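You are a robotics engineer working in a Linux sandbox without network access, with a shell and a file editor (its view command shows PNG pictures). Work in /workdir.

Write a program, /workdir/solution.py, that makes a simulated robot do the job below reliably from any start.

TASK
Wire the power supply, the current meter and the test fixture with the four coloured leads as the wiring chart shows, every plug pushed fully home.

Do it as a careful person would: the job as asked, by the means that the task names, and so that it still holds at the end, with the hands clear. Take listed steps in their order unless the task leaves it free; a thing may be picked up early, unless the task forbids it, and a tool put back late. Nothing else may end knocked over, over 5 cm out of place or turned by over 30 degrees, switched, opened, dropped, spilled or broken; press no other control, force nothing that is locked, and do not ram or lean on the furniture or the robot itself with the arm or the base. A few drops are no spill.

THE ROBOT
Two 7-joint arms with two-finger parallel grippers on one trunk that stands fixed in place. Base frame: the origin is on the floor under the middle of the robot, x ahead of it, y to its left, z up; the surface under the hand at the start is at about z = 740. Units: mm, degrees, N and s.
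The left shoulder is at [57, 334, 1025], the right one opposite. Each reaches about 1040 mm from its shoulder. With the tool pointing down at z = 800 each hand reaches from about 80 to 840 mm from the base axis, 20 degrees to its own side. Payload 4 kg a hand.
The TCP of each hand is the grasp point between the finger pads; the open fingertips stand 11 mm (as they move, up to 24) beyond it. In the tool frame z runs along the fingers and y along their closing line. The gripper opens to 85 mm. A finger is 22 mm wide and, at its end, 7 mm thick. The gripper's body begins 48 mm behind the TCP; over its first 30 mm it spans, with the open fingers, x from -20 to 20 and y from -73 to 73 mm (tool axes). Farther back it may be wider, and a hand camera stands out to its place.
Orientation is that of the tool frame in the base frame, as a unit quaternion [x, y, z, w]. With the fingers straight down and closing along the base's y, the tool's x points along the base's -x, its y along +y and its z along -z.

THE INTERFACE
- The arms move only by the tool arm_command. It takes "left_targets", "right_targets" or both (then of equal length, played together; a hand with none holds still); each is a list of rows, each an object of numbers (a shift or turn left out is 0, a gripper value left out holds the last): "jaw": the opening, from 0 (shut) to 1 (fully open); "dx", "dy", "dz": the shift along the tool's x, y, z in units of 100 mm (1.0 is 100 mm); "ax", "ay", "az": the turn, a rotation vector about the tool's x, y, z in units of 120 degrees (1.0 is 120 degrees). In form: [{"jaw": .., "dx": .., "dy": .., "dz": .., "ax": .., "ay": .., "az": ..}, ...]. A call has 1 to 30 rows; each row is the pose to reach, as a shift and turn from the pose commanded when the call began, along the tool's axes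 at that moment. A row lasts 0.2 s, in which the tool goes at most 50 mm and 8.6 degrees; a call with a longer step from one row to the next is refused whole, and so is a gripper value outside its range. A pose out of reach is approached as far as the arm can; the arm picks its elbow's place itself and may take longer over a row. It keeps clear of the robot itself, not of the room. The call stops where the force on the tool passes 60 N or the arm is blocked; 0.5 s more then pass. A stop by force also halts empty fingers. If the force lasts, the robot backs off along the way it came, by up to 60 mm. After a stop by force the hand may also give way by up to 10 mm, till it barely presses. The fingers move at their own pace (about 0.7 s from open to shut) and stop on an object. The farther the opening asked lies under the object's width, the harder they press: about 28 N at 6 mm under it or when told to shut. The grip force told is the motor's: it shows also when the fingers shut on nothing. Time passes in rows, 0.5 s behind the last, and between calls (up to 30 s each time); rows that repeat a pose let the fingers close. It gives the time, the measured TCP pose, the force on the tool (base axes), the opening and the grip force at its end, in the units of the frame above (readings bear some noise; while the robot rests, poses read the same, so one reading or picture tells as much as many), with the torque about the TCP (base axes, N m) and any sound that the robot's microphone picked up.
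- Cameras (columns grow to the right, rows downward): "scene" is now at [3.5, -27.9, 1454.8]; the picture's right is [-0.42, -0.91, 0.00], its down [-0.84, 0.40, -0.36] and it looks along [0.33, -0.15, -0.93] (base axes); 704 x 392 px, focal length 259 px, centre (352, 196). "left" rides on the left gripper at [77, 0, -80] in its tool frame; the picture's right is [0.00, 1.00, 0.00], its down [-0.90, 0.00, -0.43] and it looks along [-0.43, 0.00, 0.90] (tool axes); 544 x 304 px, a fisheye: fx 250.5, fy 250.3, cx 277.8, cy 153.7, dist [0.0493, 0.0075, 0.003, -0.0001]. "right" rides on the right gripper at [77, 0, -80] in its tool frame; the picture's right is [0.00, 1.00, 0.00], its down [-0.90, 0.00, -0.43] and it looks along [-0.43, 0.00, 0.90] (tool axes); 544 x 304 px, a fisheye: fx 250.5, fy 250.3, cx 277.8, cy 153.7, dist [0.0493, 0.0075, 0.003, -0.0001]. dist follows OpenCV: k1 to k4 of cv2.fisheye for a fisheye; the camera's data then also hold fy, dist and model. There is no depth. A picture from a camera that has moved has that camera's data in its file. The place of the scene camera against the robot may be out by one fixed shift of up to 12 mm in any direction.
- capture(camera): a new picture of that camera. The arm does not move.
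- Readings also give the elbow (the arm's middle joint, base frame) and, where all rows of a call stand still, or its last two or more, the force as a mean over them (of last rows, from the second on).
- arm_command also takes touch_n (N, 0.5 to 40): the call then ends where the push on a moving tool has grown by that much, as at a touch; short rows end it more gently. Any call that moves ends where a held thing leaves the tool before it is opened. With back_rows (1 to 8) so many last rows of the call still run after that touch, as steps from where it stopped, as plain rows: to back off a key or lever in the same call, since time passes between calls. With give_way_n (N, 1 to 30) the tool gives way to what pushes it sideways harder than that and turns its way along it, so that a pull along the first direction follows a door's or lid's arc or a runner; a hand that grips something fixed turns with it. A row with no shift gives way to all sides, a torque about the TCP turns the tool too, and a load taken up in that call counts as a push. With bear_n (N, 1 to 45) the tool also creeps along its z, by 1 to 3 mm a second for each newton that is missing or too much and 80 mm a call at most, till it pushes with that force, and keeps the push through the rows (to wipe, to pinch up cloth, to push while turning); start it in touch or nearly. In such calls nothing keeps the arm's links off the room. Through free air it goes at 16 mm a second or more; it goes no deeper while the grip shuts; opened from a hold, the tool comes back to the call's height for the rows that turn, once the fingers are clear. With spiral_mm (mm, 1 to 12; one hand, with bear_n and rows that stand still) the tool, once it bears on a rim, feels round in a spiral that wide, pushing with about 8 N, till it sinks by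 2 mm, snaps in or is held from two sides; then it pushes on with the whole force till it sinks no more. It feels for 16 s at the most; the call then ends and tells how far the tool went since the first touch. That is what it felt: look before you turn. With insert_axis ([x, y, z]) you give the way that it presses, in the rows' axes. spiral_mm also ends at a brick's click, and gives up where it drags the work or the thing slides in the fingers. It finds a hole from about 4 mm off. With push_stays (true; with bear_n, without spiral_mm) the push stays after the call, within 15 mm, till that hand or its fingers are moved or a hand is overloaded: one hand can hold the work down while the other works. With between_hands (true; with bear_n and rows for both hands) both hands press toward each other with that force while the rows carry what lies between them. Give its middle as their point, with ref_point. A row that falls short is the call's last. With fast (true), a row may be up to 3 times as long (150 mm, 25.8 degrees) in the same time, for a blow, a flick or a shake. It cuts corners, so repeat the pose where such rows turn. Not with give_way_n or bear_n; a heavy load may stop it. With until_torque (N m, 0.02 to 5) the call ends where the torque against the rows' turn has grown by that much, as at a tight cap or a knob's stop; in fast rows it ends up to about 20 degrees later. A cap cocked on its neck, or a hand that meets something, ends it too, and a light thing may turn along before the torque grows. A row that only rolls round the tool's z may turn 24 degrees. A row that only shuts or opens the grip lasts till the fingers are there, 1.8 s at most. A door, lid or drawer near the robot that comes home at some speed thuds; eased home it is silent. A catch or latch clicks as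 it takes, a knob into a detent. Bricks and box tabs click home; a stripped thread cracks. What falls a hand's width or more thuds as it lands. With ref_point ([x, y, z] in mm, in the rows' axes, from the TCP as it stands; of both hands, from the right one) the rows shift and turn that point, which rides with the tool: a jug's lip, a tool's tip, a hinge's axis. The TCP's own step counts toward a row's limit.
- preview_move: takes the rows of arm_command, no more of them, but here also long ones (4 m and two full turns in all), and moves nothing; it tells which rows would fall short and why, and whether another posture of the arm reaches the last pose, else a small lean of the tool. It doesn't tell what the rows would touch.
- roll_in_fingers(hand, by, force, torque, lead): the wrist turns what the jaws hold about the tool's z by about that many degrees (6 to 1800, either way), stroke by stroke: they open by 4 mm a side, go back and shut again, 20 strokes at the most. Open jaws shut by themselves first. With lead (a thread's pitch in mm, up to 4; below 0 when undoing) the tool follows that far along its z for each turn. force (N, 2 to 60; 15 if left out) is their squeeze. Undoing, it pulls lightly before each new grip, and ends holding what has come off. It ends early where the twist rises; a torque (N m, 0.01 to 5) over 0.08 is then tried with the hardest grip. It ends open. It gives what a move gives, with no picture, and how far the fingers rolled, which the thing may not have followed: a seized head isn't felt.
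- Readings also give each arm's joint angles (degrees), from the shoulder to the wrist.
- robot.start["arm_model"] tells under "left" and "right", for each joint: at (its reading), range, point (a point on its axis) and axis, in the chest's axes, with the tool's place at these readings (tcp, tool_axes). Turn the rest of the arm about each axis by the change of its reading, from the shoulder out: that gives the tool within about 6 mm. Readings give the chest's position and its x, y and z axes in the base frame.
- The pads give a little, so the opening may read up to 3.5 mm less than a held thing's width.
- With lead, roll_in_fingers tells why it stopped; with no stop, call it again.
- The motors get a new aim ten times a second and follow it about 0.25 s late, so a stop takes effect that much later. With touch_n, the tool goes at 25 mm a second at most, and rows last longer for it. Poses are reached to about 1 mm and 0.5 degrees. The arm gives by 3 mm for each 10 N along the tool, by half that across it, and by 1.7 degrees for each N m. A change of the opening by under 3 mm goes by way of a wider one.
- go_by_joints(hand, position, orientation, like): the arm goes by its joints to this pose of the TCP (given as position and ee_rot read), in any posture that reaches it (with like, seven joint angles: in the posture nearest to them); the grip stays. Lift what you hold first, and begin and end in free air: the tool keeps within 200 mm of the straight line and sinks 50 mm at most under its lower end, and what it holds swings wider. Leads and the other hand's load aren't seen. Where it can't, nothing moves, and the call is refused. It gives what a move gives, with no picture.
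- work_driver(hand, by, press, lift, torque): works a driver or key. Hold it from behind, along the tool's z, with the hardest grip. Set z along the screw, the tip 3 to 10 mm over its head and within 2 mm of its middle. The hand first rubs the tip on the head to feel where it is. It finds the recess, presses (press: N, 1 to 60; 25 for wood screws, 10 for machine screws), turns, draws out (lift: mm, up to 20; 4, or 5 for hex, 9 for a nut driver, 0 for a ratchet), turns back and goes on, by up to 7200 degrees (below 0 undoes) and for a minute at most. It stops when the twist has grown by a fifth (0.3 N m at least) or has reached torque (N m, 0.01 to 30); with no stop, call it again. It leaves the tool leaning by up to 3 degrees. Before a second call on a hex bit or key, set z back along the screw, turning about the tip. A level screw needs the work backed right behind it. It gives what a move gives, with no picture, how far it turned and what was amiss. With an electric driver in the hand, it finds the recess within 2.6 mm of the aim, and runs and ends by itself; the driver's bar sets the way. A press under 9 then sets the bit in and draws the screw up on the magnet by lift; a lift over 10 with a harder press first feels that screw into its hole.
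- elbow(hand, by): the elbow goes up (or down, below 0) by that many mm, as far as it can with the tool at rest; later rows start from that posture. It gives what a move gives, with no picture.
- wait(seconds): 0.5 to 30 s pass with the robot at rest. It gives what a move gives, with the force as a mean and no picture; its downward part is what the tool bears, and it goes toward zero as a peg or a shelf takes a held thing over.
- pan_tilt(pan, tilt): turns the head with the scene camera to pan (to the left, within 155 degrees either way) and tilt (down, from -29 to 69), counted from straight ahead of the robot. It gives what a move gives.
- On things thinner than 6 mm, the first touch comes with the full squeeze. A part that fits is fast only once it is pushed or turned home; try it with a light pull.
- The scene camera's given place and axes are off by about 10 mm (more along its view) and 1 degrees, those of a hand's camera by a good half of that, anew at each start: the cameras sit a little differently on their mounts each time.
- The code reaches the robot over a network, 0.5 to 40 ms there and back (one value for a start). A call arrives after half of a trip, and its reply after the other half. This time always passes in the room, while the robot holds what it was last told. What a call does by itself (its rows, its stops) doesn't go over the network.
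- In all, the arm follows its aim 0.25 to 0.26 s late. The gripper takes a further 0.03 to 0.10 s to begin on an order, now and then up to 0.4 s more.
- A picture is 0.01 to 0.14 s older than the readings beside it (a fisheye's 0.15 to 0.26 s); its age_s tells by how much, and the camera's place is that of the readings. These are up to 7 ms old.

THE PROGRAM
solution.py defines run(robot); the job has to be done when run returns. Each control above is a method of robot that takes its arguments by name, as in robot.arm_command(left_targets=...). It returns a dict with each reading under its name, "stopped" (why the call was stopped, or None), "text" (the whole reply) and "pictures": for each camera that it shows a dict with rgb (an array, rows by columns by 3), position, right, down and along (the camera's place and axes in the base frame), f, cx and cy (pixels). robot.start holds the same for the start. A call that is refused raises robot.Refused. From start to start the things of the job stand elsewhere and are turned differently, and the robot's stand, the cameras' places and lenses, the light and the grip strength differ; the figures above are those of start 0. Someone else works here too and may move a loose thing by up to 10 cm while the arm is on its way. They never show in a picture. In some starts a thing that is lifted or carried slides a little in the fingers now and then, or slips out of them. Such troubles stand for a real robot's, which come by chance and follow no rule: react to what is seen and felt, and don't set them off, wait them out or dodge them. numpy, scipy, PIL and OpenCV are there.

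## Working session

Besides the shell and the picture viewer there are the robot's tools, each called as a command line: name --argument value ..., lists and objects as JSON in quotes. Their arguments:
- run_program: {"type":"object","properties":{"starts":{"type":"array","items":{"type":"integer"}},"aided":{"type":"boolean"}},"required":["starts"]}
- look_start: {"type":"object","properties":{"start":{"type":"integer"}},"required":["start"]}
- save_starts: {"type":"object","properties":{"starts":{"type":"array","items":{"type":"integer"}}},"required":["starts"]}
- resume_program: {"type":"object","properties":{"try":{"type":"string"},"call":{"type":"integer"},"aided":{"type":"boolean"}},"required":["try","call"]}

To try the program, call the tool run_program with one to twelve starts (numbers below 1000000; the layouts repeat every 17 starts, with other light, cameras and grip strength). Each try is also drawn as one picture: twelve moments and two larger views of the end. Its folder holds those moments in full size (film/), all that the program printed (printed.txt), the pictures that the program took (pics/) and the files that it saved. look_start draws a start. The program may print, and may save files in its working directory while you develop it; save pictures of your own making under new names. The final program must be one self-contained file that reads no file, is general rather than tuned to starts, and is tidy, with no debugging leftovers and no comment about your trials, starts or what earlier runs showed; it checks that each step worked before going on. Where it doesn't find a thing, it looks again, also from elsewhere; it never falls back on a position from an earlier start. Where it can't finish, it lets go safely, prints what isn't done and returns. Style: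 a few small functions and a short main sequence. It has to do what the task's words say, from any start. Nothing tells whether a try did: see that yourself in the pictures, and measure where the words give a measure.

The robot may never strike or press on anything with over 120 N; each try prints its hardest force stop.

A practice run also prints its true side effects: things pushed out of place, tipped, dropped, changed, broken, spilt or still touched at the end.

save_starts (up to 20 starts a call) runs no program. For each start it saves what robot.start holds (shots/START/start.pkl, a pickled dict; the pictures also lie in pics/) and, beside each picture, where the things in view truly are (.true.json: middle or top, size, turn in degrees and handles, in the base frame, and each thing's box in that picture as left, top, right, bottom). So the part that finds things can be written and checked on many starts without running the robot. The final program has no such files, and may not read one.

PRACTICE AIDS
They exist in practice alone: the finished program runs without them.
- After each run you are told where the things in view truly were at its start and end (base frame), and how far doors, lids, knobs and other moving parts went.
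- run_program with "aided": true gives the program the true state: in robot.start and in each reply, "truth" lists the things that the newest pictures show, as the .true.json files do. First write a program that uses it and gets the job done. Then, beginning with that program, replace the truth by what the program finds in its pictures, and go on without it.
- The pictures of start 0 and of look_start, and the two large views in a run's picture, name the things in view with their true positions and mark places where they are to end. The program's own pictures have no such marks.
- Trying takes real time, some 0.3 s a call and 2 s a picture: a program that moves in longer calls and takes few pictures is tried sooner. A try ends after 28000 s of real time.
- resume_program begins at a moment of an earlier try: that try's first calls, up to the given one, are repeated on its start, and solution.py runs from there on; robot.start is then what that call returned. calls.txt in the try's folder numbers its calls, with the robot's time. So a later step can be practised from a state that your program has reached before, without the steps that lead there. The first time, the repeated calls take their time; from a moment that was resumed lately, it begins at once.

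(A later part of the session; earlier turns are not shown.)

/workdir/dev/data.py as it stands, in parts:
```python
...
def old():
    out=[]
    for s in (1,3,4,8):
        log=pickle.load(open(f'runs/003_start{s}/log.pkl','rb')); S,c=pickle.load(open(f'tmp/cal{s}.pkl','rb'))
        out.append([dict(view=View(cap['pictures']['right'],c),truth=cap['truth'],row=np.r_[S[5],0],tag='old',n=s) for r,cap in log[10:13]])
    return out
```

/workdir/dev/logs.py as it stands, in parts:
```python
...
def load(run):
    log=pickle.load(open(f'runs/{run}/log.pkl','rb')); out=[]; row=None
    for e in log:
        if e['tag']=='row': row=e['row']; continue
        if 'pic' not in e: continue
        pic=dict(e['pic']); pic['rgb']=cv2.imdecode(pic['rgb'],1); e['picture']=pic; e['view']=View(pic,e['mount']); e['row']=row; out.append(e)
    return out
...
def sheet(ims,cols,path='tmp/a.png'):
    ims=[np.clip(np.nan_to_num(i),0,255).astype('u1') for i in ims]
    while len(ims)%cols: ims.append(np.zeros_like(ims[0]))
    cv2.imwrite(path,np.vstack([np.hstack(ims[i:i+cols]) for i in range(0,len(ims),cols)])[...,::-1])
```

View /workdir/tmp/a.png

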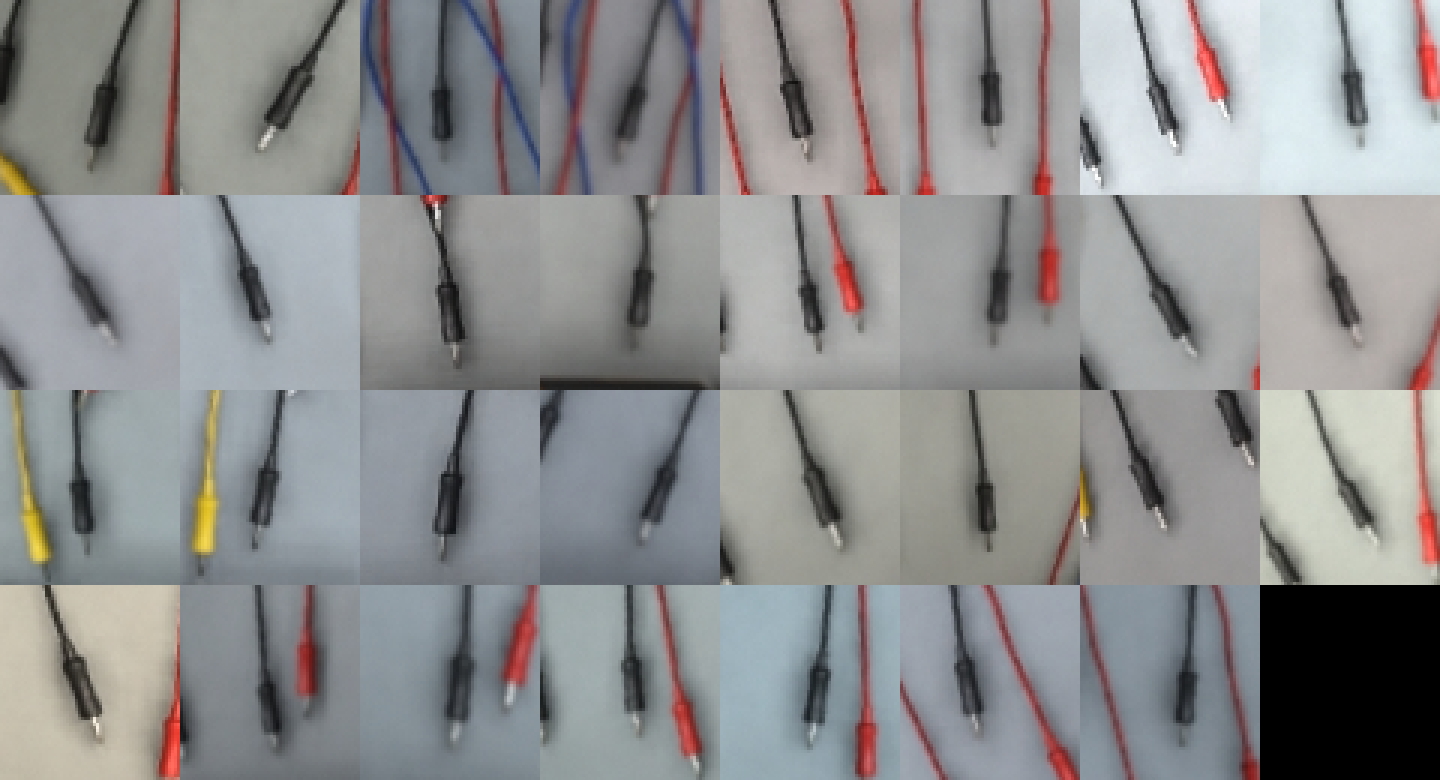

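```bash
cd /workdir; ls; ls dev runs; wc -l dev/*.py solution.py; cat dev/core.py
```

```text
dev
pics
runs
shots
solution.py
start0
tmp
dev:
ba.py
base.py
cam.py
core.py
data.py
kin.py
logs.py
ring0.py
sheet.py
t1.py
t2.py
vis.py

runs:
002_start0
003_start1
003_start3
003_start4
003_start8
004_start15
005_start15
   50 dev/ba.py
   31 dev/base.py
   30 dev/cam.py
  236 dev/core.py
    8 dev/data.py
   32 dev/kin.py
   16 dev/logs.py
   20 dev/ring0.py
   14 dev/sheet.py
   18 dev/t1.py
   19 dev/t2.py
  125 dev/vis.py
  335 solution.py
  934 total
import cv2
import numpy as np
from scipy import ndimage
from scipy.optimize import least_squares
from scipy.spatial.transform import Rotation

# The sockets' places along the row of instruments (mm to the left of the meter's COM).
SOCKETS = {
    "supply 3 V": 198, "supply 12 V": 164, "supply 5 V": 130, "supply GND": 96,
    "meter AMP": 34, "meter COM": 0, "meter VOLT": -34,
    "fixture 5 V": -96, "fixture GND": -130, "fixture 12 V": -164, "fixture FAN": -198,
}
CHART = {
    "red": ("supply 12 V", "meter AMP"),
    "yellow": ("meter COM", "fixture 12 V"),
    "blue": ("supply 5 V", "fixture 5 V"),
    "black": ("supply GND", "fixture GND"),
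}
TABLE = 740.0
SOCKET_HEIGHT = 35.0
PIN = 15.0
LEAN = 15.0
UP = np.array([0.0, 0.0, 1.0])


def heading(yaw):
    return np.array([np.cos(np.radians(yaw)), np.sin(np.radians(yaw)), 0.0])


def tool_axes(yaw, lean=LEAN):
    """Fingers down and closing across the heading yaw, their tips leaning ahead by lean."""
    return Rotation.from_euler("ZY", [yaw, 180 - lean], degrees=True).as_matrix()


def turn_between(a, b):
    return Rotation.from_matrix(a.T @ b).as_rotvec(degrees=True)


class View:
    """A hand camera's picture; mount (mm, centiradians) corrects the camera's given place."""

    def __init__(self, picture, mount):
        self.picture = picture
        self.rgb = np.asarray(picture["rgb"], np.float32)
        self.set_mount(mount)

    def set_mount(self, mount):
        given = np.stack([self.picture[k] for k in ("right", "down", "along")], 1)
        self.position = self.picture["position"] + given @ mount[:3]
        self.axes = given @ Rotation.from_rotvec(mount[3:] / 100).as_matrix()

    def project(self, points):
        pic = self.picture
        x, y, z = np.moveaxis((points - self.position) @ self.axes, -1, 0)
        r = np.hypot(x, y) + 1e-9
        angle = np.arctan2(r, z)
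        scale = angle * np.polyval(np.r_[pic["dist"][::-1], 1], angle ** 2) / r
        return np.stack([x * scale * pic["f"] + pic["cx"], y * scale * pic["fy"] + pic["cy"]], -1)

    def sample(self, points, image=None):
        """The picture's values at a 2-D array of points; NaN outside the picture."""
        uv = self.project(points).astype(np.float32)
        return cv2.remap(self.rgb if image is None else image, uv, None, cv2.INTER_LINEAR,
                         borderValue=(np.nan,) * 3)


class Arm:
    def __init__(self, robot, side):
        self.robot, self.side = robot, side
        self.sign = 1 if side == "left" else -1
        self.model = robot.start["arm_model"][side]
        self.chest = np.array(robot.start["chest position"], float)
        self.mount = np.zeros(6)
        self.read(robot.start)

    def read(self, reply):
        self.reply = reply
        self.position = np.array(reply[self.side + "_position"], float)
        self.axes = Rotation.from_quat(reply[self.side + "_ee_rot"]).as_matrix()
        self.force = np.array(reply[self.side + "_wrist_force"], float)
        self.opening = reply[self.side + "_opening"]
        return reply["stopped"]

    def command(self, rows, **options):
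        return self.read(self.robot.arm_command(**{self.side + "_targets": rows}, **options))

    def move(self, position, axes=None, step=35.0, **options):
        """Goes straight to a pose; returns why it was stopped, or None."""
        axes = self.axes if axes is None else axes
        shift, turn = self.axes.T @ (position - self.position), turn_between(self.axes, axes)
        count = int(max(np.linalg.norm(shift) / step, np.linalg.norm(turn) / 6)) + 1
        whole = np.r_[shift / 100, turn / 120]
        rows = [dict(zip(("dx", "dy", "dz", "ax", "ay", "az"), map(float, whole * k / count)))
                for k in range(1, min(count, 30) + 1)]
        stopped = self.command(rows, **options)
        return self.move(position, axes, step, **options) if count > 30 and not stopped else stopped

    def is_at(self, position, axes, mm, degrees):
        return (np.linalg.norm(position - self.position) < mm
                and np.linalg.norm(turn_between(self.axes, axes)) < degrees)

    def settle_at(self, position, axes, mm=0.5):
        for _ in range(4):
            if self.is_at(position, axes, mm, 1.0) or self.move(position, axes):
                break
        return self.is_at(position, axes, 2.0, 2.0)

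    def grip(self, width):
        self.command([{"jaw": width / 85}])

    def look(self):
        self.read(self.robot.wait(seconds=0.5))
        return View(self.robot.capture(camera=self.side)["pictures"][self.side], self.mount)

    def forward(self, joints):
        """The tool's place and axes, and a point of each joint, at these joint angles."""
        turn, shift, points = np.eye(3), self.chest, []
        change = np.radians(joints - self.model["at"])[:, None] * self.model["axis"]
        for point, step in zip(np.array(self.model["point"]), Rotation.from_rotvec(change).as_matrix()):
            points.append(turn @ point + shift)
            turn, shift = turn @ step, shift + turn @ (point - step @ point)
        return turn @ self.model["tcp"] + shift, turn @ np.array(self.model["tool_axes"]).T, points

    def posture(self, position, axes):
        """Joint angles for a pose with the elbow up and out, and their margin (degrees) to any limit."""
        def misfit(joints):
            tcp, tool, points = self.forward(joints)
            upper, line = points[3] - points[1], points[5] - points[1]
            out = np.cross(UP, line) / np.linalg.norm(line[:2])
            swivel = np.arctan2(self.sign * upper @ out, upper @ np.cross(line, out) / np.linalg.norm(line))
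            return np.r_[(tcp - position) / 2, turn_between(axes, tool), np.degrees(swivel) - 40]

        fit = least_squares(misfit, [0.0, 50, -50, 90, 60, 55, 90], max_nfev=30, xtol=1e-4)
        low, high = np.array(self.model["range"]).T
        low[3], low[5] = 20, 10
        return fit.x, min(np.min(fit.x - low), np.min(high - fit.x)) - 10 * np.abs(fit.fun).max()

    def travel(self, position, axes):
        """Goes through free air to a pose, and arrives with the elbow up and out."""
        like = self.posture(position, axes)[0]
        self.read(self.robot.go_by_joints(hand=self.side, position=position.tolist(), like=like.tolist(),
                                          orientation=Rotation.from_matrix(axes).as_quat().tolist()))

    def park(self):
        self.travel(np.array([420.0, self.sign * 480, 1020]), tool_axes(0, 0))


def ring_scores(view, x, y):
    """How much each place at the sockets' height looks like a light ring round a dark hole."""
    grey = np.log(view.rgb.mean(2) + 10)

    def circle(radius, count):
        return np.stack([view.sample(np.stack([x, y + radius * np.cos(a), 0 * x + TABLE + SOCKET_HEIGHT + radius * np.sin(a)], -1), grey)
                         for a in np.arange(count) * 2 * np.pi / count])

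    hole, ring, panel = circle(0, 1)[0], circle(5, 8), circle(10.5, 8)
    score = np.minimum(ring.min(0) - np.sort(panel, 0)[-2], 3 * (ring.mean(0) - hole))
    return np.clip(np.nan_to_num(score), 0, 0.5)


def row_points(row):
    """The sockets' middles for a row at (x, y, z, yaw)."""
    return row[:3] + np.outer(list(SOCKETS.values()), heading(row[3] + 90))


def find_row(view):
    """The rough place of the row of sockets, or None."""
    x, y = np.meshgrid(np.arange(400, 760, 2.0), np.arange(-450, 450, 1.0), indexing="ij")
    score = ndimage.maximum_filter(ring_scores(view, x, y), (5, 9))
    best = (0, None)
    for yaw in np.arange(-15, 15.1, 1.0):
        steps = np.round(row_points(np.array([0, 0, 0, yaw]))[:, :2] / [2, 1]).astype(int)
        total = ndimage.uniform_filter(sum(np.roll(score, -step, (0, 1)) for step in steps), (3, 5))
        peak = np.unravel_index(total.argmax(), total.shape)
        if total[peak] > best[0]:
            best = (total[peak], np.array([x[peak], y[peak], TABLE + SOCKET_HEIGHT, yaw]))
    return best[1] if best[0] > 0.5 * 8.2 else None


def ring_pixel(view, middle, yaw, reach):
    """The pixel of the ring that lies within reach (mm) of middle, or None."""
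    def patch(half):
        return np.meshgrid(*[np.arange(-4 * half, 4 * half + 1) / 4] * 2)

    radius = np.hypot(*patch(11))
    ring = cv2.GaussianBlur(np.float32((radius > 2.8) & (radius < 7.4)), (0, 0), 3)
    across, up = patch(11 + reach)
    seen = view.sample(middle + across[..., None] * heading(yaw + 90) + up[..., None] * UP).mean(2)
    match = cv2.matchTemplate(np.nan_to_num(seen), ring, cv2.TM_CCOEFF_NORMED)
    if match.max() < 0.88:
        return None
    i, j = np.array(ndimage.center_of_mass(np.maximum(match - match.max() + 0.05, 0))) / 4 - reach
    return view.project(middle + j * heading(yaw + 90) + i * UP)


def fit_row(arms, views, row):
    """Fits the row's place and both cameras' mounts to the rings in the views; None if they disagree."""
    def misfit(values):
        for arm, mount in zip(arms, values[4:].reshape(2, 6)):
            arm.mount = mount.copy()
            for view in views[arm]:
                view.set_mount(mount)
        points = row_points(values[:4])
        return np.concatenate([view.project(points[k]) - pixel for view, k, pixel in rings] + [values[4:] / 50])

    values = np.r_[row, arms[0].mount, arms[1].mount]
    for reach in (14, 6, 3):
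        rings = [(view, k, ring_pixel(view, point, values[3], reach))
                 for arm in arms for view in views[arm] for k, point in enumerate(row_points(values[:4]))]
        rings = [ring for ring in rings if ring[2] is not None]
        if len(rings) < 40:
            return None
        values = least_squares(misfit, values, loss="soft_l1", f_scale=0.3).x
        error = np.median(np.abs(misfit(values)))
    print("row", values.round(2), len(rings), error)
    return values[:4] if error < 0.4 else None


def locate_sockets(arms):
    """Finds the row of sockets and, by looking at it from several sides, each camera's mount."""
    row = None
    for x, y in ((400, 0), (450, -100), (350, 100)):
        arms[1].travel(np.array([x, y, 930.0]), tool_axes(0, 30))
        row = find_row(arms[1].look())
        if row is not None:
            break
    views = {}
    for arm in arms[::-1]:
        views[arm] = []
        for back, out, up, yaw, lean in ((110, 60, 100, 0, 30), (70, -20, 55, 20, 32), (65, 130, 55, -25, 28), (15, 60, 125, 15, 8), (120, 20, 150, -10, -5)):
            position = row[:3] - back * heading(row[3]) + arm.sign * out * heading(row[3] + 90) + up * UP
            axes = tool_axes(row[3] + arm.sign * yaw, lean)
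            arm.move(position, axes) if views[arm] else arm.travel(position, axes)
            views[arm].append(arm.look())
        arm.park()
    return fit_row(arms, views, row)
```

```bash
cd /workdir; cat dev/vis.py; cat dev/logs.py dev/data.py dev/sheet.py dev/t1.py
```

```text
from core import *

# A plug's outline: radius against the distance back from the pin's tip (mm).
PROFILE = np.array([(15, 5.2), (16.5, 6), (21, 6), (25, 5.4), (38, 5.4), (42, 6), (44.5, 6), (47, 3.3), (56, 2.6),
                    (56.5, 1.9), (66, 1.9)])
MIDDLE = 31.0
RADIUS = 6.0


def grid(origin, *axes):
    """The points origin + a * u + b * v + ... for pairs (values, unit vector)."""
    values = np.meshgrid(*[a for a, _ in axes], indexing="ij")
    return origin + sum(v[..., None] * unit for v, (_, unit) in zip(values, axes))


def colour_maps(view, row):
    """For each lead's colour, how much each pixel shows it (about 0 to 1)."""
    table = view.sample(grid(row[:3] - SOCKET_HEIGHT * UP, (np.arange(-260, -5, 6.0), heading(row[3])),
                             (np.arange(-270, 270, 6.0), heading(row[3] + 90)))).reshape(-1, 3)
    table = table[np.isfinite(table[:, 0])]
    table = table[np.argsort(table.min(1))][len(table) * 6 // 10:len(table) * 9 // 10]
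    r, g, b = np.moveaxis(view.rgb / np.median(table, 0), -1, 0)
    high, low = np.maximum(r, np.maximum(g, b)), np.minimum(r, np.minimum(g, b))
    maps = {"red": np.minimum(r - g, r - 2 * g + b) / 0.7, "yellow": np.minimum(g - b, 2 * g - r - b) / 0.45,
            "blue": np.minimum(b - g, b - r) / 0.4, "black": (0.72 - high - (high - low)) / 0.37}
    return {colour: np.clip(value, 0, 1) for colour, value in maps.items()}


class Plug:
    """A plug by its colour, the middle of its body and the way that its pin points."""

    def __init__(self, colour, middle, yaw, pitch=0.0, score=0.0):
        self.colour, self.middle, self.yaw, self.pitch, self.score = colour, middle, (yaw + 180) % 360 - 180, pitch, score
        self.across = heading(yaw + 90)
        self.axis = heading(yaw) * np.cos(np.radians(pitch)) + UP * np.sin(np.radians(pitch))

    def at(self, back):
        """The point of the axis that lies so far behind the pin's tip."""
        return self.middle + (MIDDLE - back) * self.axis

    def changed(self, change):
        """Shifted (ahead, left, up) and turned (yaw, pitch)."""
        shift = change[0] * self.axis + change[1] * self.across + change[2] * np.cross(self.axis, self.across)
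        return Plug(self.colour, self.middle + shift, self.yaw + change[3], self.pitch + change[4])


def outline(back, side, slant=0.0):
    """A plug's silhouette (0 to 1) on a grid; slant is the cotangent of the view's angle to its axis."""
    stations = np.arange(PROFILE[0, 0], PROFILE[-1, 0], 0.5)
    radius = np.interp(stations, *PROFILE.T)
    offset = (back[:, None] - stations) / np.maximum(radius * np.abs(slant), 0.6)
    width = (radius * np.sqrt(np.clip(1 - offset ** 2, 0, 1))).max(1)
    return np.float32(np.abs(side) < width[:, None])


def plug_kernels(pitch):
    """For each heading, a filter that answers to a plug's body with the cable behind it."""
    x, y = np.meshgrid(*[np.arange(-26, 27) * pitch] * 2, indexing="ij")
    kernels = {}
    for yaw in range(-180, 180, 10):
        ahead, side = x * heading(yaw)[0] + y * heading(yaw)[1], np.abs(y * heading(yaw)[0] - x * heading(yaw)[1])
        parts = ((0.45, (np.abs(ahead) < 15) & (side < 2.5)), (0.45, (np.abs(ahead) < 14) & (side > 2.5) & (side < 5.5)),
                 (0.1, (ahead < -17) & (ahead > -32) & (side < 2)),
                 (-0.7, (np.abs(ahead) < 15) & (side > 9) & (side < 14)),
                 (-0.2, (ahead > 19) & (ahead < 32) & (side < 6)),
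                 (-0.2, (ahead < -20) & (ahead > -30) & (side > 5) & (side < 10)))
        kernels[yaw] = np.float32(sum(weight * part / part.sum() for weight, part in parts))
    return kernels


def plug_guesses(views, row, colour, height=RADIUS):
    """Places in front of the instruments that look like a plug of this colour, the best first."""
    pitch = 1.5
    points = grid(row[:3] + (height - SOCKET_HEIGHT) * UP, (np.arange(-300, 30, pitch), heading(row[3])),
                  (np.arange(-400, 380, pitch), heading(row[3] + 90)))
    seen = np.stack([view.sample(points, view.maps[colour]) for view in views])
    seen = np.nansum(seen, 0) / np.maximum(np.isfinite(seen).sum(0), 1).astype(np.float32)
    scores = np.stack([cv2.filter2D(seen, -1, kernel) for kernel in KERNELS.values()])
    best = scores.max(0)
    best[-int(35 / pitch):] = 0
    peaks = np.argwhere((best == ndimage.maximum_filter(best, 9)) & (best > 0.35))
    peaks = sorted(map(tuple, peaks), key=lambda peak: -best[peak])
    return [Plug(colour, points[p], row[3] + list(KERNELS)[scores[:, p[0], p[1]].argmax()], 0, best[p]) for p in peaks]


def fit_plug(views, plug, spread, held=False):
    """Lays the plug's outline on the pictures. spread: how far each of its five freedoms may go."""
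    back, side = np.arange(4, 60, 0.5), np.arange(-10, 10.1, 0.5)

    def pictured(view, pose):
        across = np.cross(pose.axis, pose.middle - view.position)
        points = grid(pose.at(0), (-back, pose.axis), (side, across / np.linalg.norm(across)))
        return view.sample(points, view.maps[pose.colour])

    def model(view, pose):
        sight = pose.at(0) - np.outer(np.arange(PROFILE[0, 0], PROFILE[-1, 0], 0.5), pose.axis) - view.position
        shape = outline(back, side, sight @ pose.axis / np.linalg.norm(np.cross(sight, pose.axis), axis=1))
        blur = 2 * np.linalg.norm(pose.middle - view.position) / view.picture["f"]
        weight = np.ones_like(shape)
        weight[(shape == 0) & (np.abs(side) < 3) & (back[:, None] < 20)] = pose.colour != "black"
        if held:
            weight[(np.abs(side) > 4.5) & (back[:, None] < 49)] = pose.colour != "black"
        return cv2.GaussianBlur(shape, (0, 0), 0.8 * blur), weight / blur

    change, steps = np.zeros(5), np.diag([0.4, 0.4, 0.4, 1.0, 1.0])
    for _ in range(12):
        shapes, weights = map(np.array, zip(*[model(view, plug.changed(change)) for view in views]))
        seen = lambda at: np.array([pictured(view, plug.changed(at)) for view in views])
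        now = seen(change)
        error = now - shapes
        slopes = np.stack([(seen(change + step) - now) / step.sum() for step in steps], -1)
        weights = weights / np.sqrt(1 + (error / 0.4) ** 2)
        a, b = np.nan_to_num(slopes * weights[..., None]).reshape(-1, 5), np.nan_to_num(error * weights).ravel()
        prior = (1.0 / np.array(spread)) ** 2
        step = np.linalg.solve(a.T @ a + np.diag(prior), -a.T @ b - prior * change)
        change += np.clip(step, -3, 3)
        if np.abs(step).max() < 0.05:
            break
    fitted = plug.changed(change)
    good = np.isfinite(now) & (np.nan_to_num(weights) > 0)
    fitted.score = np.corrcoef(now[good], shapes[good])[0, 1] if good.sum() > 500 and now[good].std() > 0.02 else 0.0
    return fitted


KERNELS = plug_kernels(1.5)
import sys, pickle, numpy as np, cv2
sys.path.insert(0,'dev')
from core import View
def load(run):
    log=pickle.load(open(f'runs/{run}/log.pkl','rb')); out=[]; row=None
    for e in log:
        if e['tag']=='row': row=e['row']; continue
        if 'pic' not in e: continue
        pic=dict(e['pic']); pic['rgb']=cv2.imdecode(pic['rgb'],1); e['picture']=pic; e['view']=View(pic,e['mount']); e['row']=row; out.append(e)
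    return out
def plugs(e):
    return [dict(colour=x['name'].split()[0], c=np.array(x['centre']), yaw=(x['yaw']+270)%360-180, tilt=x['tilt']) for x in e['truth'] if x['name'].endswith(' plug')]
def sheet(ims,cols,path='tmp/a.png'):
    ims=[np.clip(np.nan_to_num(i),0,255).astype('u1') for i in ims]
    while len(ims)%cols: ims.append(np.zeros_like(ims[0]))
    cv2.imwrite(path,np.vstack([np.hstack(ims[i:i+cols]) for i in range(0,len(ims),cols)])[...,::-1])
import sys; sys.path.insert(0,'dev')
from logs import *
def old():
    out=[]
    for s in (1,3,4,8):
        log=pickle.load(open(f'runs/003_start{s}/log.pkl','rb')); S,c=pickle.load(open(f'tmp/cal{s}.pkl','rb'))
        out.append([dict(view=View(cap['pictures']['right'],c),truth=cap['truth'],row=np.r_[S[5],0],tag='old',n=s) for r,cap in log[10:13]])
    return out
import cv2,glob,sys,numpy as np,os
# usage: sheet.py run first last cols scale [crop]
run=sys.argv[1]; a,b,cols,sc=int(sys.argv[2]),int(sys.argv[3]),int(sys.argv[4]),float(sys.argv[5])
crop=len(sys.argv)>6
fs=[f for f in sorted(glob.glob(f'runs/{run}/pics/*.png')) if 'scene' not in f and a<=int(os.path.basename(f).split('_')[0])<=b]
ims=[]
for f in fs:
    im=cv2.rotate(cv2.imread(f),cv2.ROTATE_180)
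    if crop: im=im[20:220,166:366]
    im=cv2.resize(im,None,fx=sc,fy=sc,interpolation=cv2.INTER_CUBIC if sc>1 else cv2.INTER_AREA)
    cv2.putText(im,os.path.basename(f)[:-4],(4,16),0,.55,(0,255,0),2); ims.append(im)
while len(ims)%cols: ims.append(np.zeros_like(ims[0]))
cv2.imwrite('tmp/a.png',np.vstack([np.hstack(ims[i:i+cols]) for i in range(0,len(ims),cols)]))
print(len(fs))
import sys,time; sys.path.insert(0,'dev')
from data import *
from vis import *
np.set_printoptions(precision=1,suppress=True,linewidth=200)
L=load('005_start15')
sv=[e for e in L if e['tag']=='survey']
sets=[o[1:] for o in old()]+[sv[i:i+2] for i in range(0,len(sv),2)]
for es in sets:
    row=es[0]['row']; views=[e['view'] for e in es]; t=time.time()
    for v in views: v.maps=colour_maps(v,row)
    T=plugs(es[0])+plugs(es[1]); out=[]
    for c in CHART:
        for g in plug_guesses(views,row,c)[:4]:
            f=fit_plug(views,g,(10,10,3,20,5))
            q=min([p for p in T if p['colour']==c],key=lambda p:np.linalg.norm(p['c']-f.at(23.5)))
            d=f.at(23.5)-q['c']
            out.append(f"{c[:3]} {g.score:.2f}/{f.score:.2f} "+(f"{d} {(f.yaw-q['yaw']+180)%360-180:.0f} {f.pitch:.0f}" if np.linalg.norm(d)<12 else f"FALSE{(f.middle-row[:3]).round()}"))
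    print(es[0]['n'],'%.1fs'%(time.time()-t),' | '.join(out))
```

```bash
cd /workdir; sed -n 237,340p solution.py; cat dev/t2.py; ls runs/005_start15; cat runs/005_start15/calls.txt | head -60
```

```text
import pickle
np.set_printoptions(precision=1, suppress=True, linewidth=200)
LOG = []
OUT = open('out.txt', 'w')
def say(*a):
    print(*a, file=OUT, flush=True)
class Spy:
    def __init__(self, robot):
        self.r = robot; self.start = robot.start; self.Refused = robot.Refused; self.n = 0; self.truth = {}
    def __getattr__(self, name):
        def f(**kw):
            r = getattr(self.r, name)(**kw); self.n += 1
            extra = [l for l in r['text'].split('\n') if not l.startswith(('time', 'left_', 'right_', 'chest', 'head', 'left joints', 'right joints', 'taken'))]
            if extra: say('   #', self.n, name, extra)
            self.last = r
            return r
        return f
def snap(arm, tag, **info):
    v = arm.look(); t = arm.robot.last['truth']
    pic = dict(v.picture); pic['rgb'] = cv2.imencode('.png', np.asarray(pic['rgb']))[1]
    LOG.append(dict(tag=tag, n=arm.robot.n, pic=pic, mount=arm.mount, truth=t, p=arm.position, R=arm.axes, w=arm.opening, **info))
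    return [dict(colour=x['name'].split()[0], c=np.array(x['centre']), yaw=(x['yaw'] + 270) % 360 - 180, tilt=x['tilt']) for x in t if x['name'].endswith(' plug')]
def nearest(pl, colour, c):
    pl = [p for p in pl if p['colour'] == colour]
    return min(pl, key=lambda p: np.linalg.norm(p['c'] - c)) if pl else None
def grasp_pose(p):
    R = tool_axes(p['yaw']); g = p['c'] - 9 * heading(p['yaw']) - 24 * R[:, 2]; g[2] = 740 + 26.8
    return g, R
def run(robot):
    robot = Spy(robot)
    try: main(robot)
    finally: pickle.dump(LOG, open('log.pkl', 'wb'))
def main(robot):
    arms = [Arm(robot, 'left'), Arm(robot, 'right')]
    for a in arms: a.park()
    row = locate_sockets(arms)
    LOG.append(dict(tag='row', row=row))
    S = dict(zip(SOCKETS, row_points(row)))
    arm = arms[1]
    for it in range(12):
        pl = []
        for y in (130, -130)[::arm.sign]:
            pos = row[:3] + [-70, y, 190]
            arm.grip(85)
            arm.move(pos, tool_axes(0, -15)) if pl else arm.travel(pos, tool_axes(0, -15))
            for p in snap(arm, 'survey'):
                if not any(np.linalg.norm(p['c'] - q['c']) < 5 for q in pl): pl.append(p)
        done = [n for c in CHART for n in CHART[c] if any(p['colour'] == c and np.linalg.norm(p['c'] - S[n] + [8, 0, 0]) < 5 for p in pl)]
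        loose = [p for p in pl if not any(np.linalg.norm(p['c'] - S[n] + [8, 0, 0]) < 5 for n in S)]
        say('survey', robot.n, len(done), [(p['colour'], (p['c'] - row[:3] + [0, 0, 35]).round().astype(int).tolist(), p['yaw'], p['tilt']) for p in loose])
        opts = [(abs(p['c'][1] - S[n][1]) + 0.5 * (row[0] - p['c'][0]), k, n) for k, p in enumerate(loose) for n in CHART[p['colour']] if n not in done]
        if not opts: break
        _, k, name = min(opts); p = loose[k]; col = p['colour']
        g, R = grasp_pose(p)
        mar = [min(a.posture(g, R)[1], a.posture(S[name] + [-25, 0, 22], tool_axes(0))[1]) for a in arms]
        new = arms[int(np.argmax(mar))] if mar[arms.index(arm)] < 20 else arm
        if new is not arm: arm.park(); arm = new
        say('take', col, name, arm.side, np.array(mar))
        arm.travel(g + [0, 0, 130], R); arm.grip(26)
        arm.move(g + [0, 0, 55], R)
        q = nearest(snap(arm, 'hover', colour=col), col, p['c'])
        if q is None or np.linalg.norm(q['c'] - p['c']) > 10:
            say('moved', q); arm.move(arm.position + [0, 0, 80]); continue
        g, R = grasp_pose(q)
        arm.settle_at(g + [0, 0, 18], R)
        arm.move(g, R, step=2, touch_n=4); arm.settle_at(g, R) if not arm.reply['stopped'] else 0
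        snap(arm, 'down', colour=col)
        arm.grip(0)
        say(' shut', arm.position - g, arm.opening, arm.force)
        def inhand(tag):
            q = nearest(snap(arm, tag, colour=col, socket=S[name]), col, arm.position + 22 * arm.axes[:, 2])
            rel = arm.axes.T @ (q['c'] - arm.position)
            say('  ', tag, robot.n, rel, q['yaw'], q['tilt'], arm.opening, arm.force, np.array(arm.reply[arm.side + '_joint angles']).astype(int))
            return q
        arm.move(arm.position + [0, 0, 55], step=15); q = inhand('lift')
        tip = arm.axes.T @ (q['c'] + 23.5 * heading(q['yaw']) - arm.position)
        R = tool_axes(row[3])
        if arm.opening > 8:
            arm.move(S[name] + [-25, 0, 28] - R @ tip, R, step=20); q = inhand('carried')
        if arm.opening > 8:
            tip = arm.axes.T @ (q['c'] + 23.5 * heading(q['yaw']) - arm.position)
            arm.move(S[name] + [-6, 0, 0] - R @ tip, R, step=10)
            arm.settle_at(S[name] + [-6, 0, 0] - R @ tip, R); q = inhand('front')
        if arm.opening > 8:
            depth = lambda: (arm.position + arm.axes @ tip - S[name])[0]
            arm.move(arm.position + [11, 0, 0], step=1, touch_n=6); say('   first', depth().round(1), arm.force)
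            if depth() > 3:
                arm.move(arm.position + [15, 0, 0], step=1, touch_n=14); say('   second', depth().round(1), arm.force)
            else:
                v = arm.axes.T @ heading(row[3])
                arm.command([{}] * 2, bear_n=18, spiral_mm=5, insert_axis=v.tolist()); say('   spiral', depth().round(1), arm.force)
            inhand('home')
        arm.grip(24)
        arm.move(arm.position + [-10, 0, 45], step=15)
        q = nearest(snap(arm, 'after', colour=col, socket=S[name]), col, S[name]); say('   after', q and q['c'] - S[name])
        arm.move(arm.position + [-20, 0, 70])
    arm.park()
    print('done', len(done), 'rounds', it)
import sys,time,json; sys.path.insert(0,'dev')
from data import *
from vis import *
np.set_printoptions(precision=2,suppress=True,linewidth=200)
rows=[]; ims=[]
for s in range(17):
    d=pickle.load(open(f'shots/{s}/start.pkl','rb'))
    for c in ('left','right'):
        v=View(d['pictures'][c],np.zeros(6))
        T=plugs(dict(truth=json.load(open(f'shots/{s}/pics/000_{c}.true.json'))['things']))
        for p in T:
            uv=v.project(p['c'])
            if p['colour']=='black' and 40<uv[0]<500 and 40<uv[1]<190:
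                x,y=uv.astype(int); im=v.rgb[y-40:y+25,x-30:x+30]
                tab=np.percentile(im.reshape(-1,3),70,axis=0); n=im/tab; h=2*n.max(2)-n.min(2)
                rows.append((s,c,tab.round(),np.percentile(h,[1,3,5]),np.median(h[:12].min(1)).round(2)))
                ims.append(cv2.resize(im,None,fx=3,fy=3,interpolation=cv2.INTER_NEAREST)); break
for r in rows: print(*r)
sheet(ims,8)
calls.txt
film
film.png
log.pkl
out.txt
pics
printed.txt
solution.py
1 9.9 s go_by_joints
2 13.4 s go_by_joints
3 19.4 s go_by_joints
4 20.5 s wait
5 20.5 s capture
6 22.5 s go_by_joints
7 23.5 s wait
8 23.6 s capture
9 24.9 s arm_command
10 25.9 s wait
11 25.9 s capture
12 28.2 s arm_command
13 29.2 s wait
14 29.3 s capture
15 31.4 s arm_command
16 32.5 s wait
17 32.5 s capture
18 34.0 s arm_command
19 35.0 s wait
20 35.1 s capture
21 39.3 s go_by_joints
22 46.0 s go_by_joints
23 47.0 s wait
24 47.1 s capture
25 48.5 s arm_command
26 49.6 s wait
27 49.6 s capture
28 51.8 s arm_command
29 52.8 s wait
30 52.8 s capture
31 55.0 s arm_command
32 56.0 s wait
33 56.0 s capture
34 57.6 s arm_command
35 58.6 s wait
36 58.6 s capture
37 62.7 s go_by_joints
38 70.7 s arm_command
39 74.4 s go_by_joints
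40 75.4 s wait
41 75.4 s capture
42 76.2 s arm_command
43 78.3 s arm_command
44 79.3 s wait
45 79.4 s capture
46 82.3 s go_by_joints
47 83.6 s arm_command
48 84.8 s arm_command
49 85.8 s wait
50 85.8 s capture
51 86.8 s arm_command
52 87.5 s arm_command
53 89.8 s arm_command
54 90.6 s arm_command
55 91.3 s arm_command
56 92.0 s arm_command
57 93.0 s arm_command
58 94.0 s wait
59 94.0 s capture
60 95.2 s arm_command
```

```bash
cd /workdir; cat > dev/t3.py <<'E'
import sys; sys.path.insert(0,'dev')
from logs import *
L=load('005_start15')
sv=[e for e in L if e['tag']=='survey']
sheet([cv2.rotate(e['view'].rgb,cv2.ROTATE_180) for e in sv[0:2]+sv[6:8]+sv[-2:]],2)
print([ (e['tag'],e['n']) for e in L][:40])
E
python3 dev/t3.py
```

```text
[('survey', 41), ('survey', 45), ('hover', 50), ('down', 59), ('lift', 63), ('carried', 66), ('front', 70), ('home', 74), ('after', 78), ('survey', 83), ('survey', 87), ('hover', 92), ('down', 103), ('lift', 107), ('carried', 110), ('front', 116), ('home', 120), ('after', 124), ('survey', 129), ('survey', 133), ('hover', 138), ('down', 145), ('lift', 149), ('carried', 152), ('front', 159), ('home', 163), ('after', 167), ('survey', 172), ('survey', 176), ('hover', 182), ('down', 192), ('lift', 196), ('carried', 199), ('front', 206), ('home', 210), ('after', 214), ('survey', 219), ('survey', 223), ('hover', 228), ('down', 239)]
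```

View /workdir/tmp/a.png

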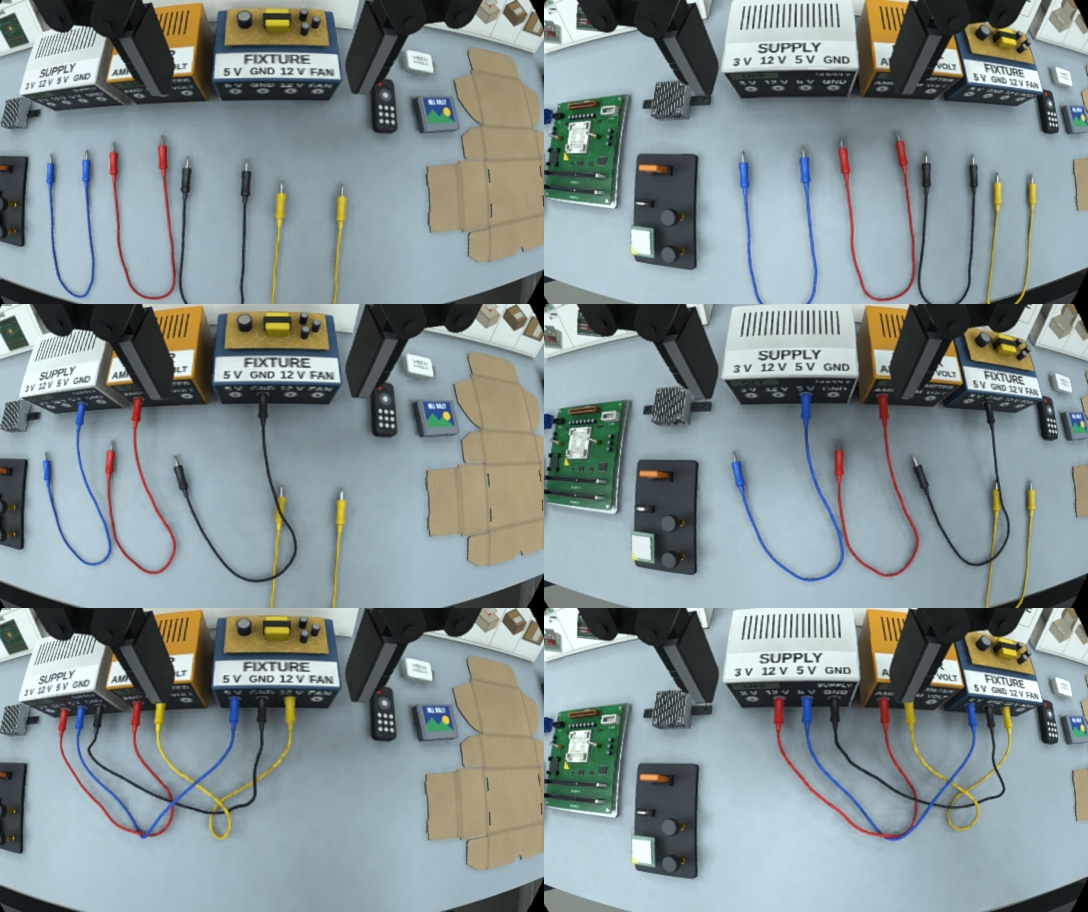

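```bash
cd /workdir; cat > dev/t3.py <<'E'
import sys; sys.path.insert(0,'dev')
from data import *
O=old()
sheet([cv2.rotate(e['view'].rgb,cv2.ROTATE_180) for o in O for e in o[1:]],2)
L=load('005_start15')
sheet([cv2.resize(cv2.rotate(e['view'].rgb,cv2.ROTATE_180),None,fx=.75,fy=.75,interpolation=cv2.INTER_AREA) for e in L[2:9]+L[20:27] if e['tag']!='after'],3,'tmp/b.png')
E
python3 dev/t3.py
```

```text
(no output)
```

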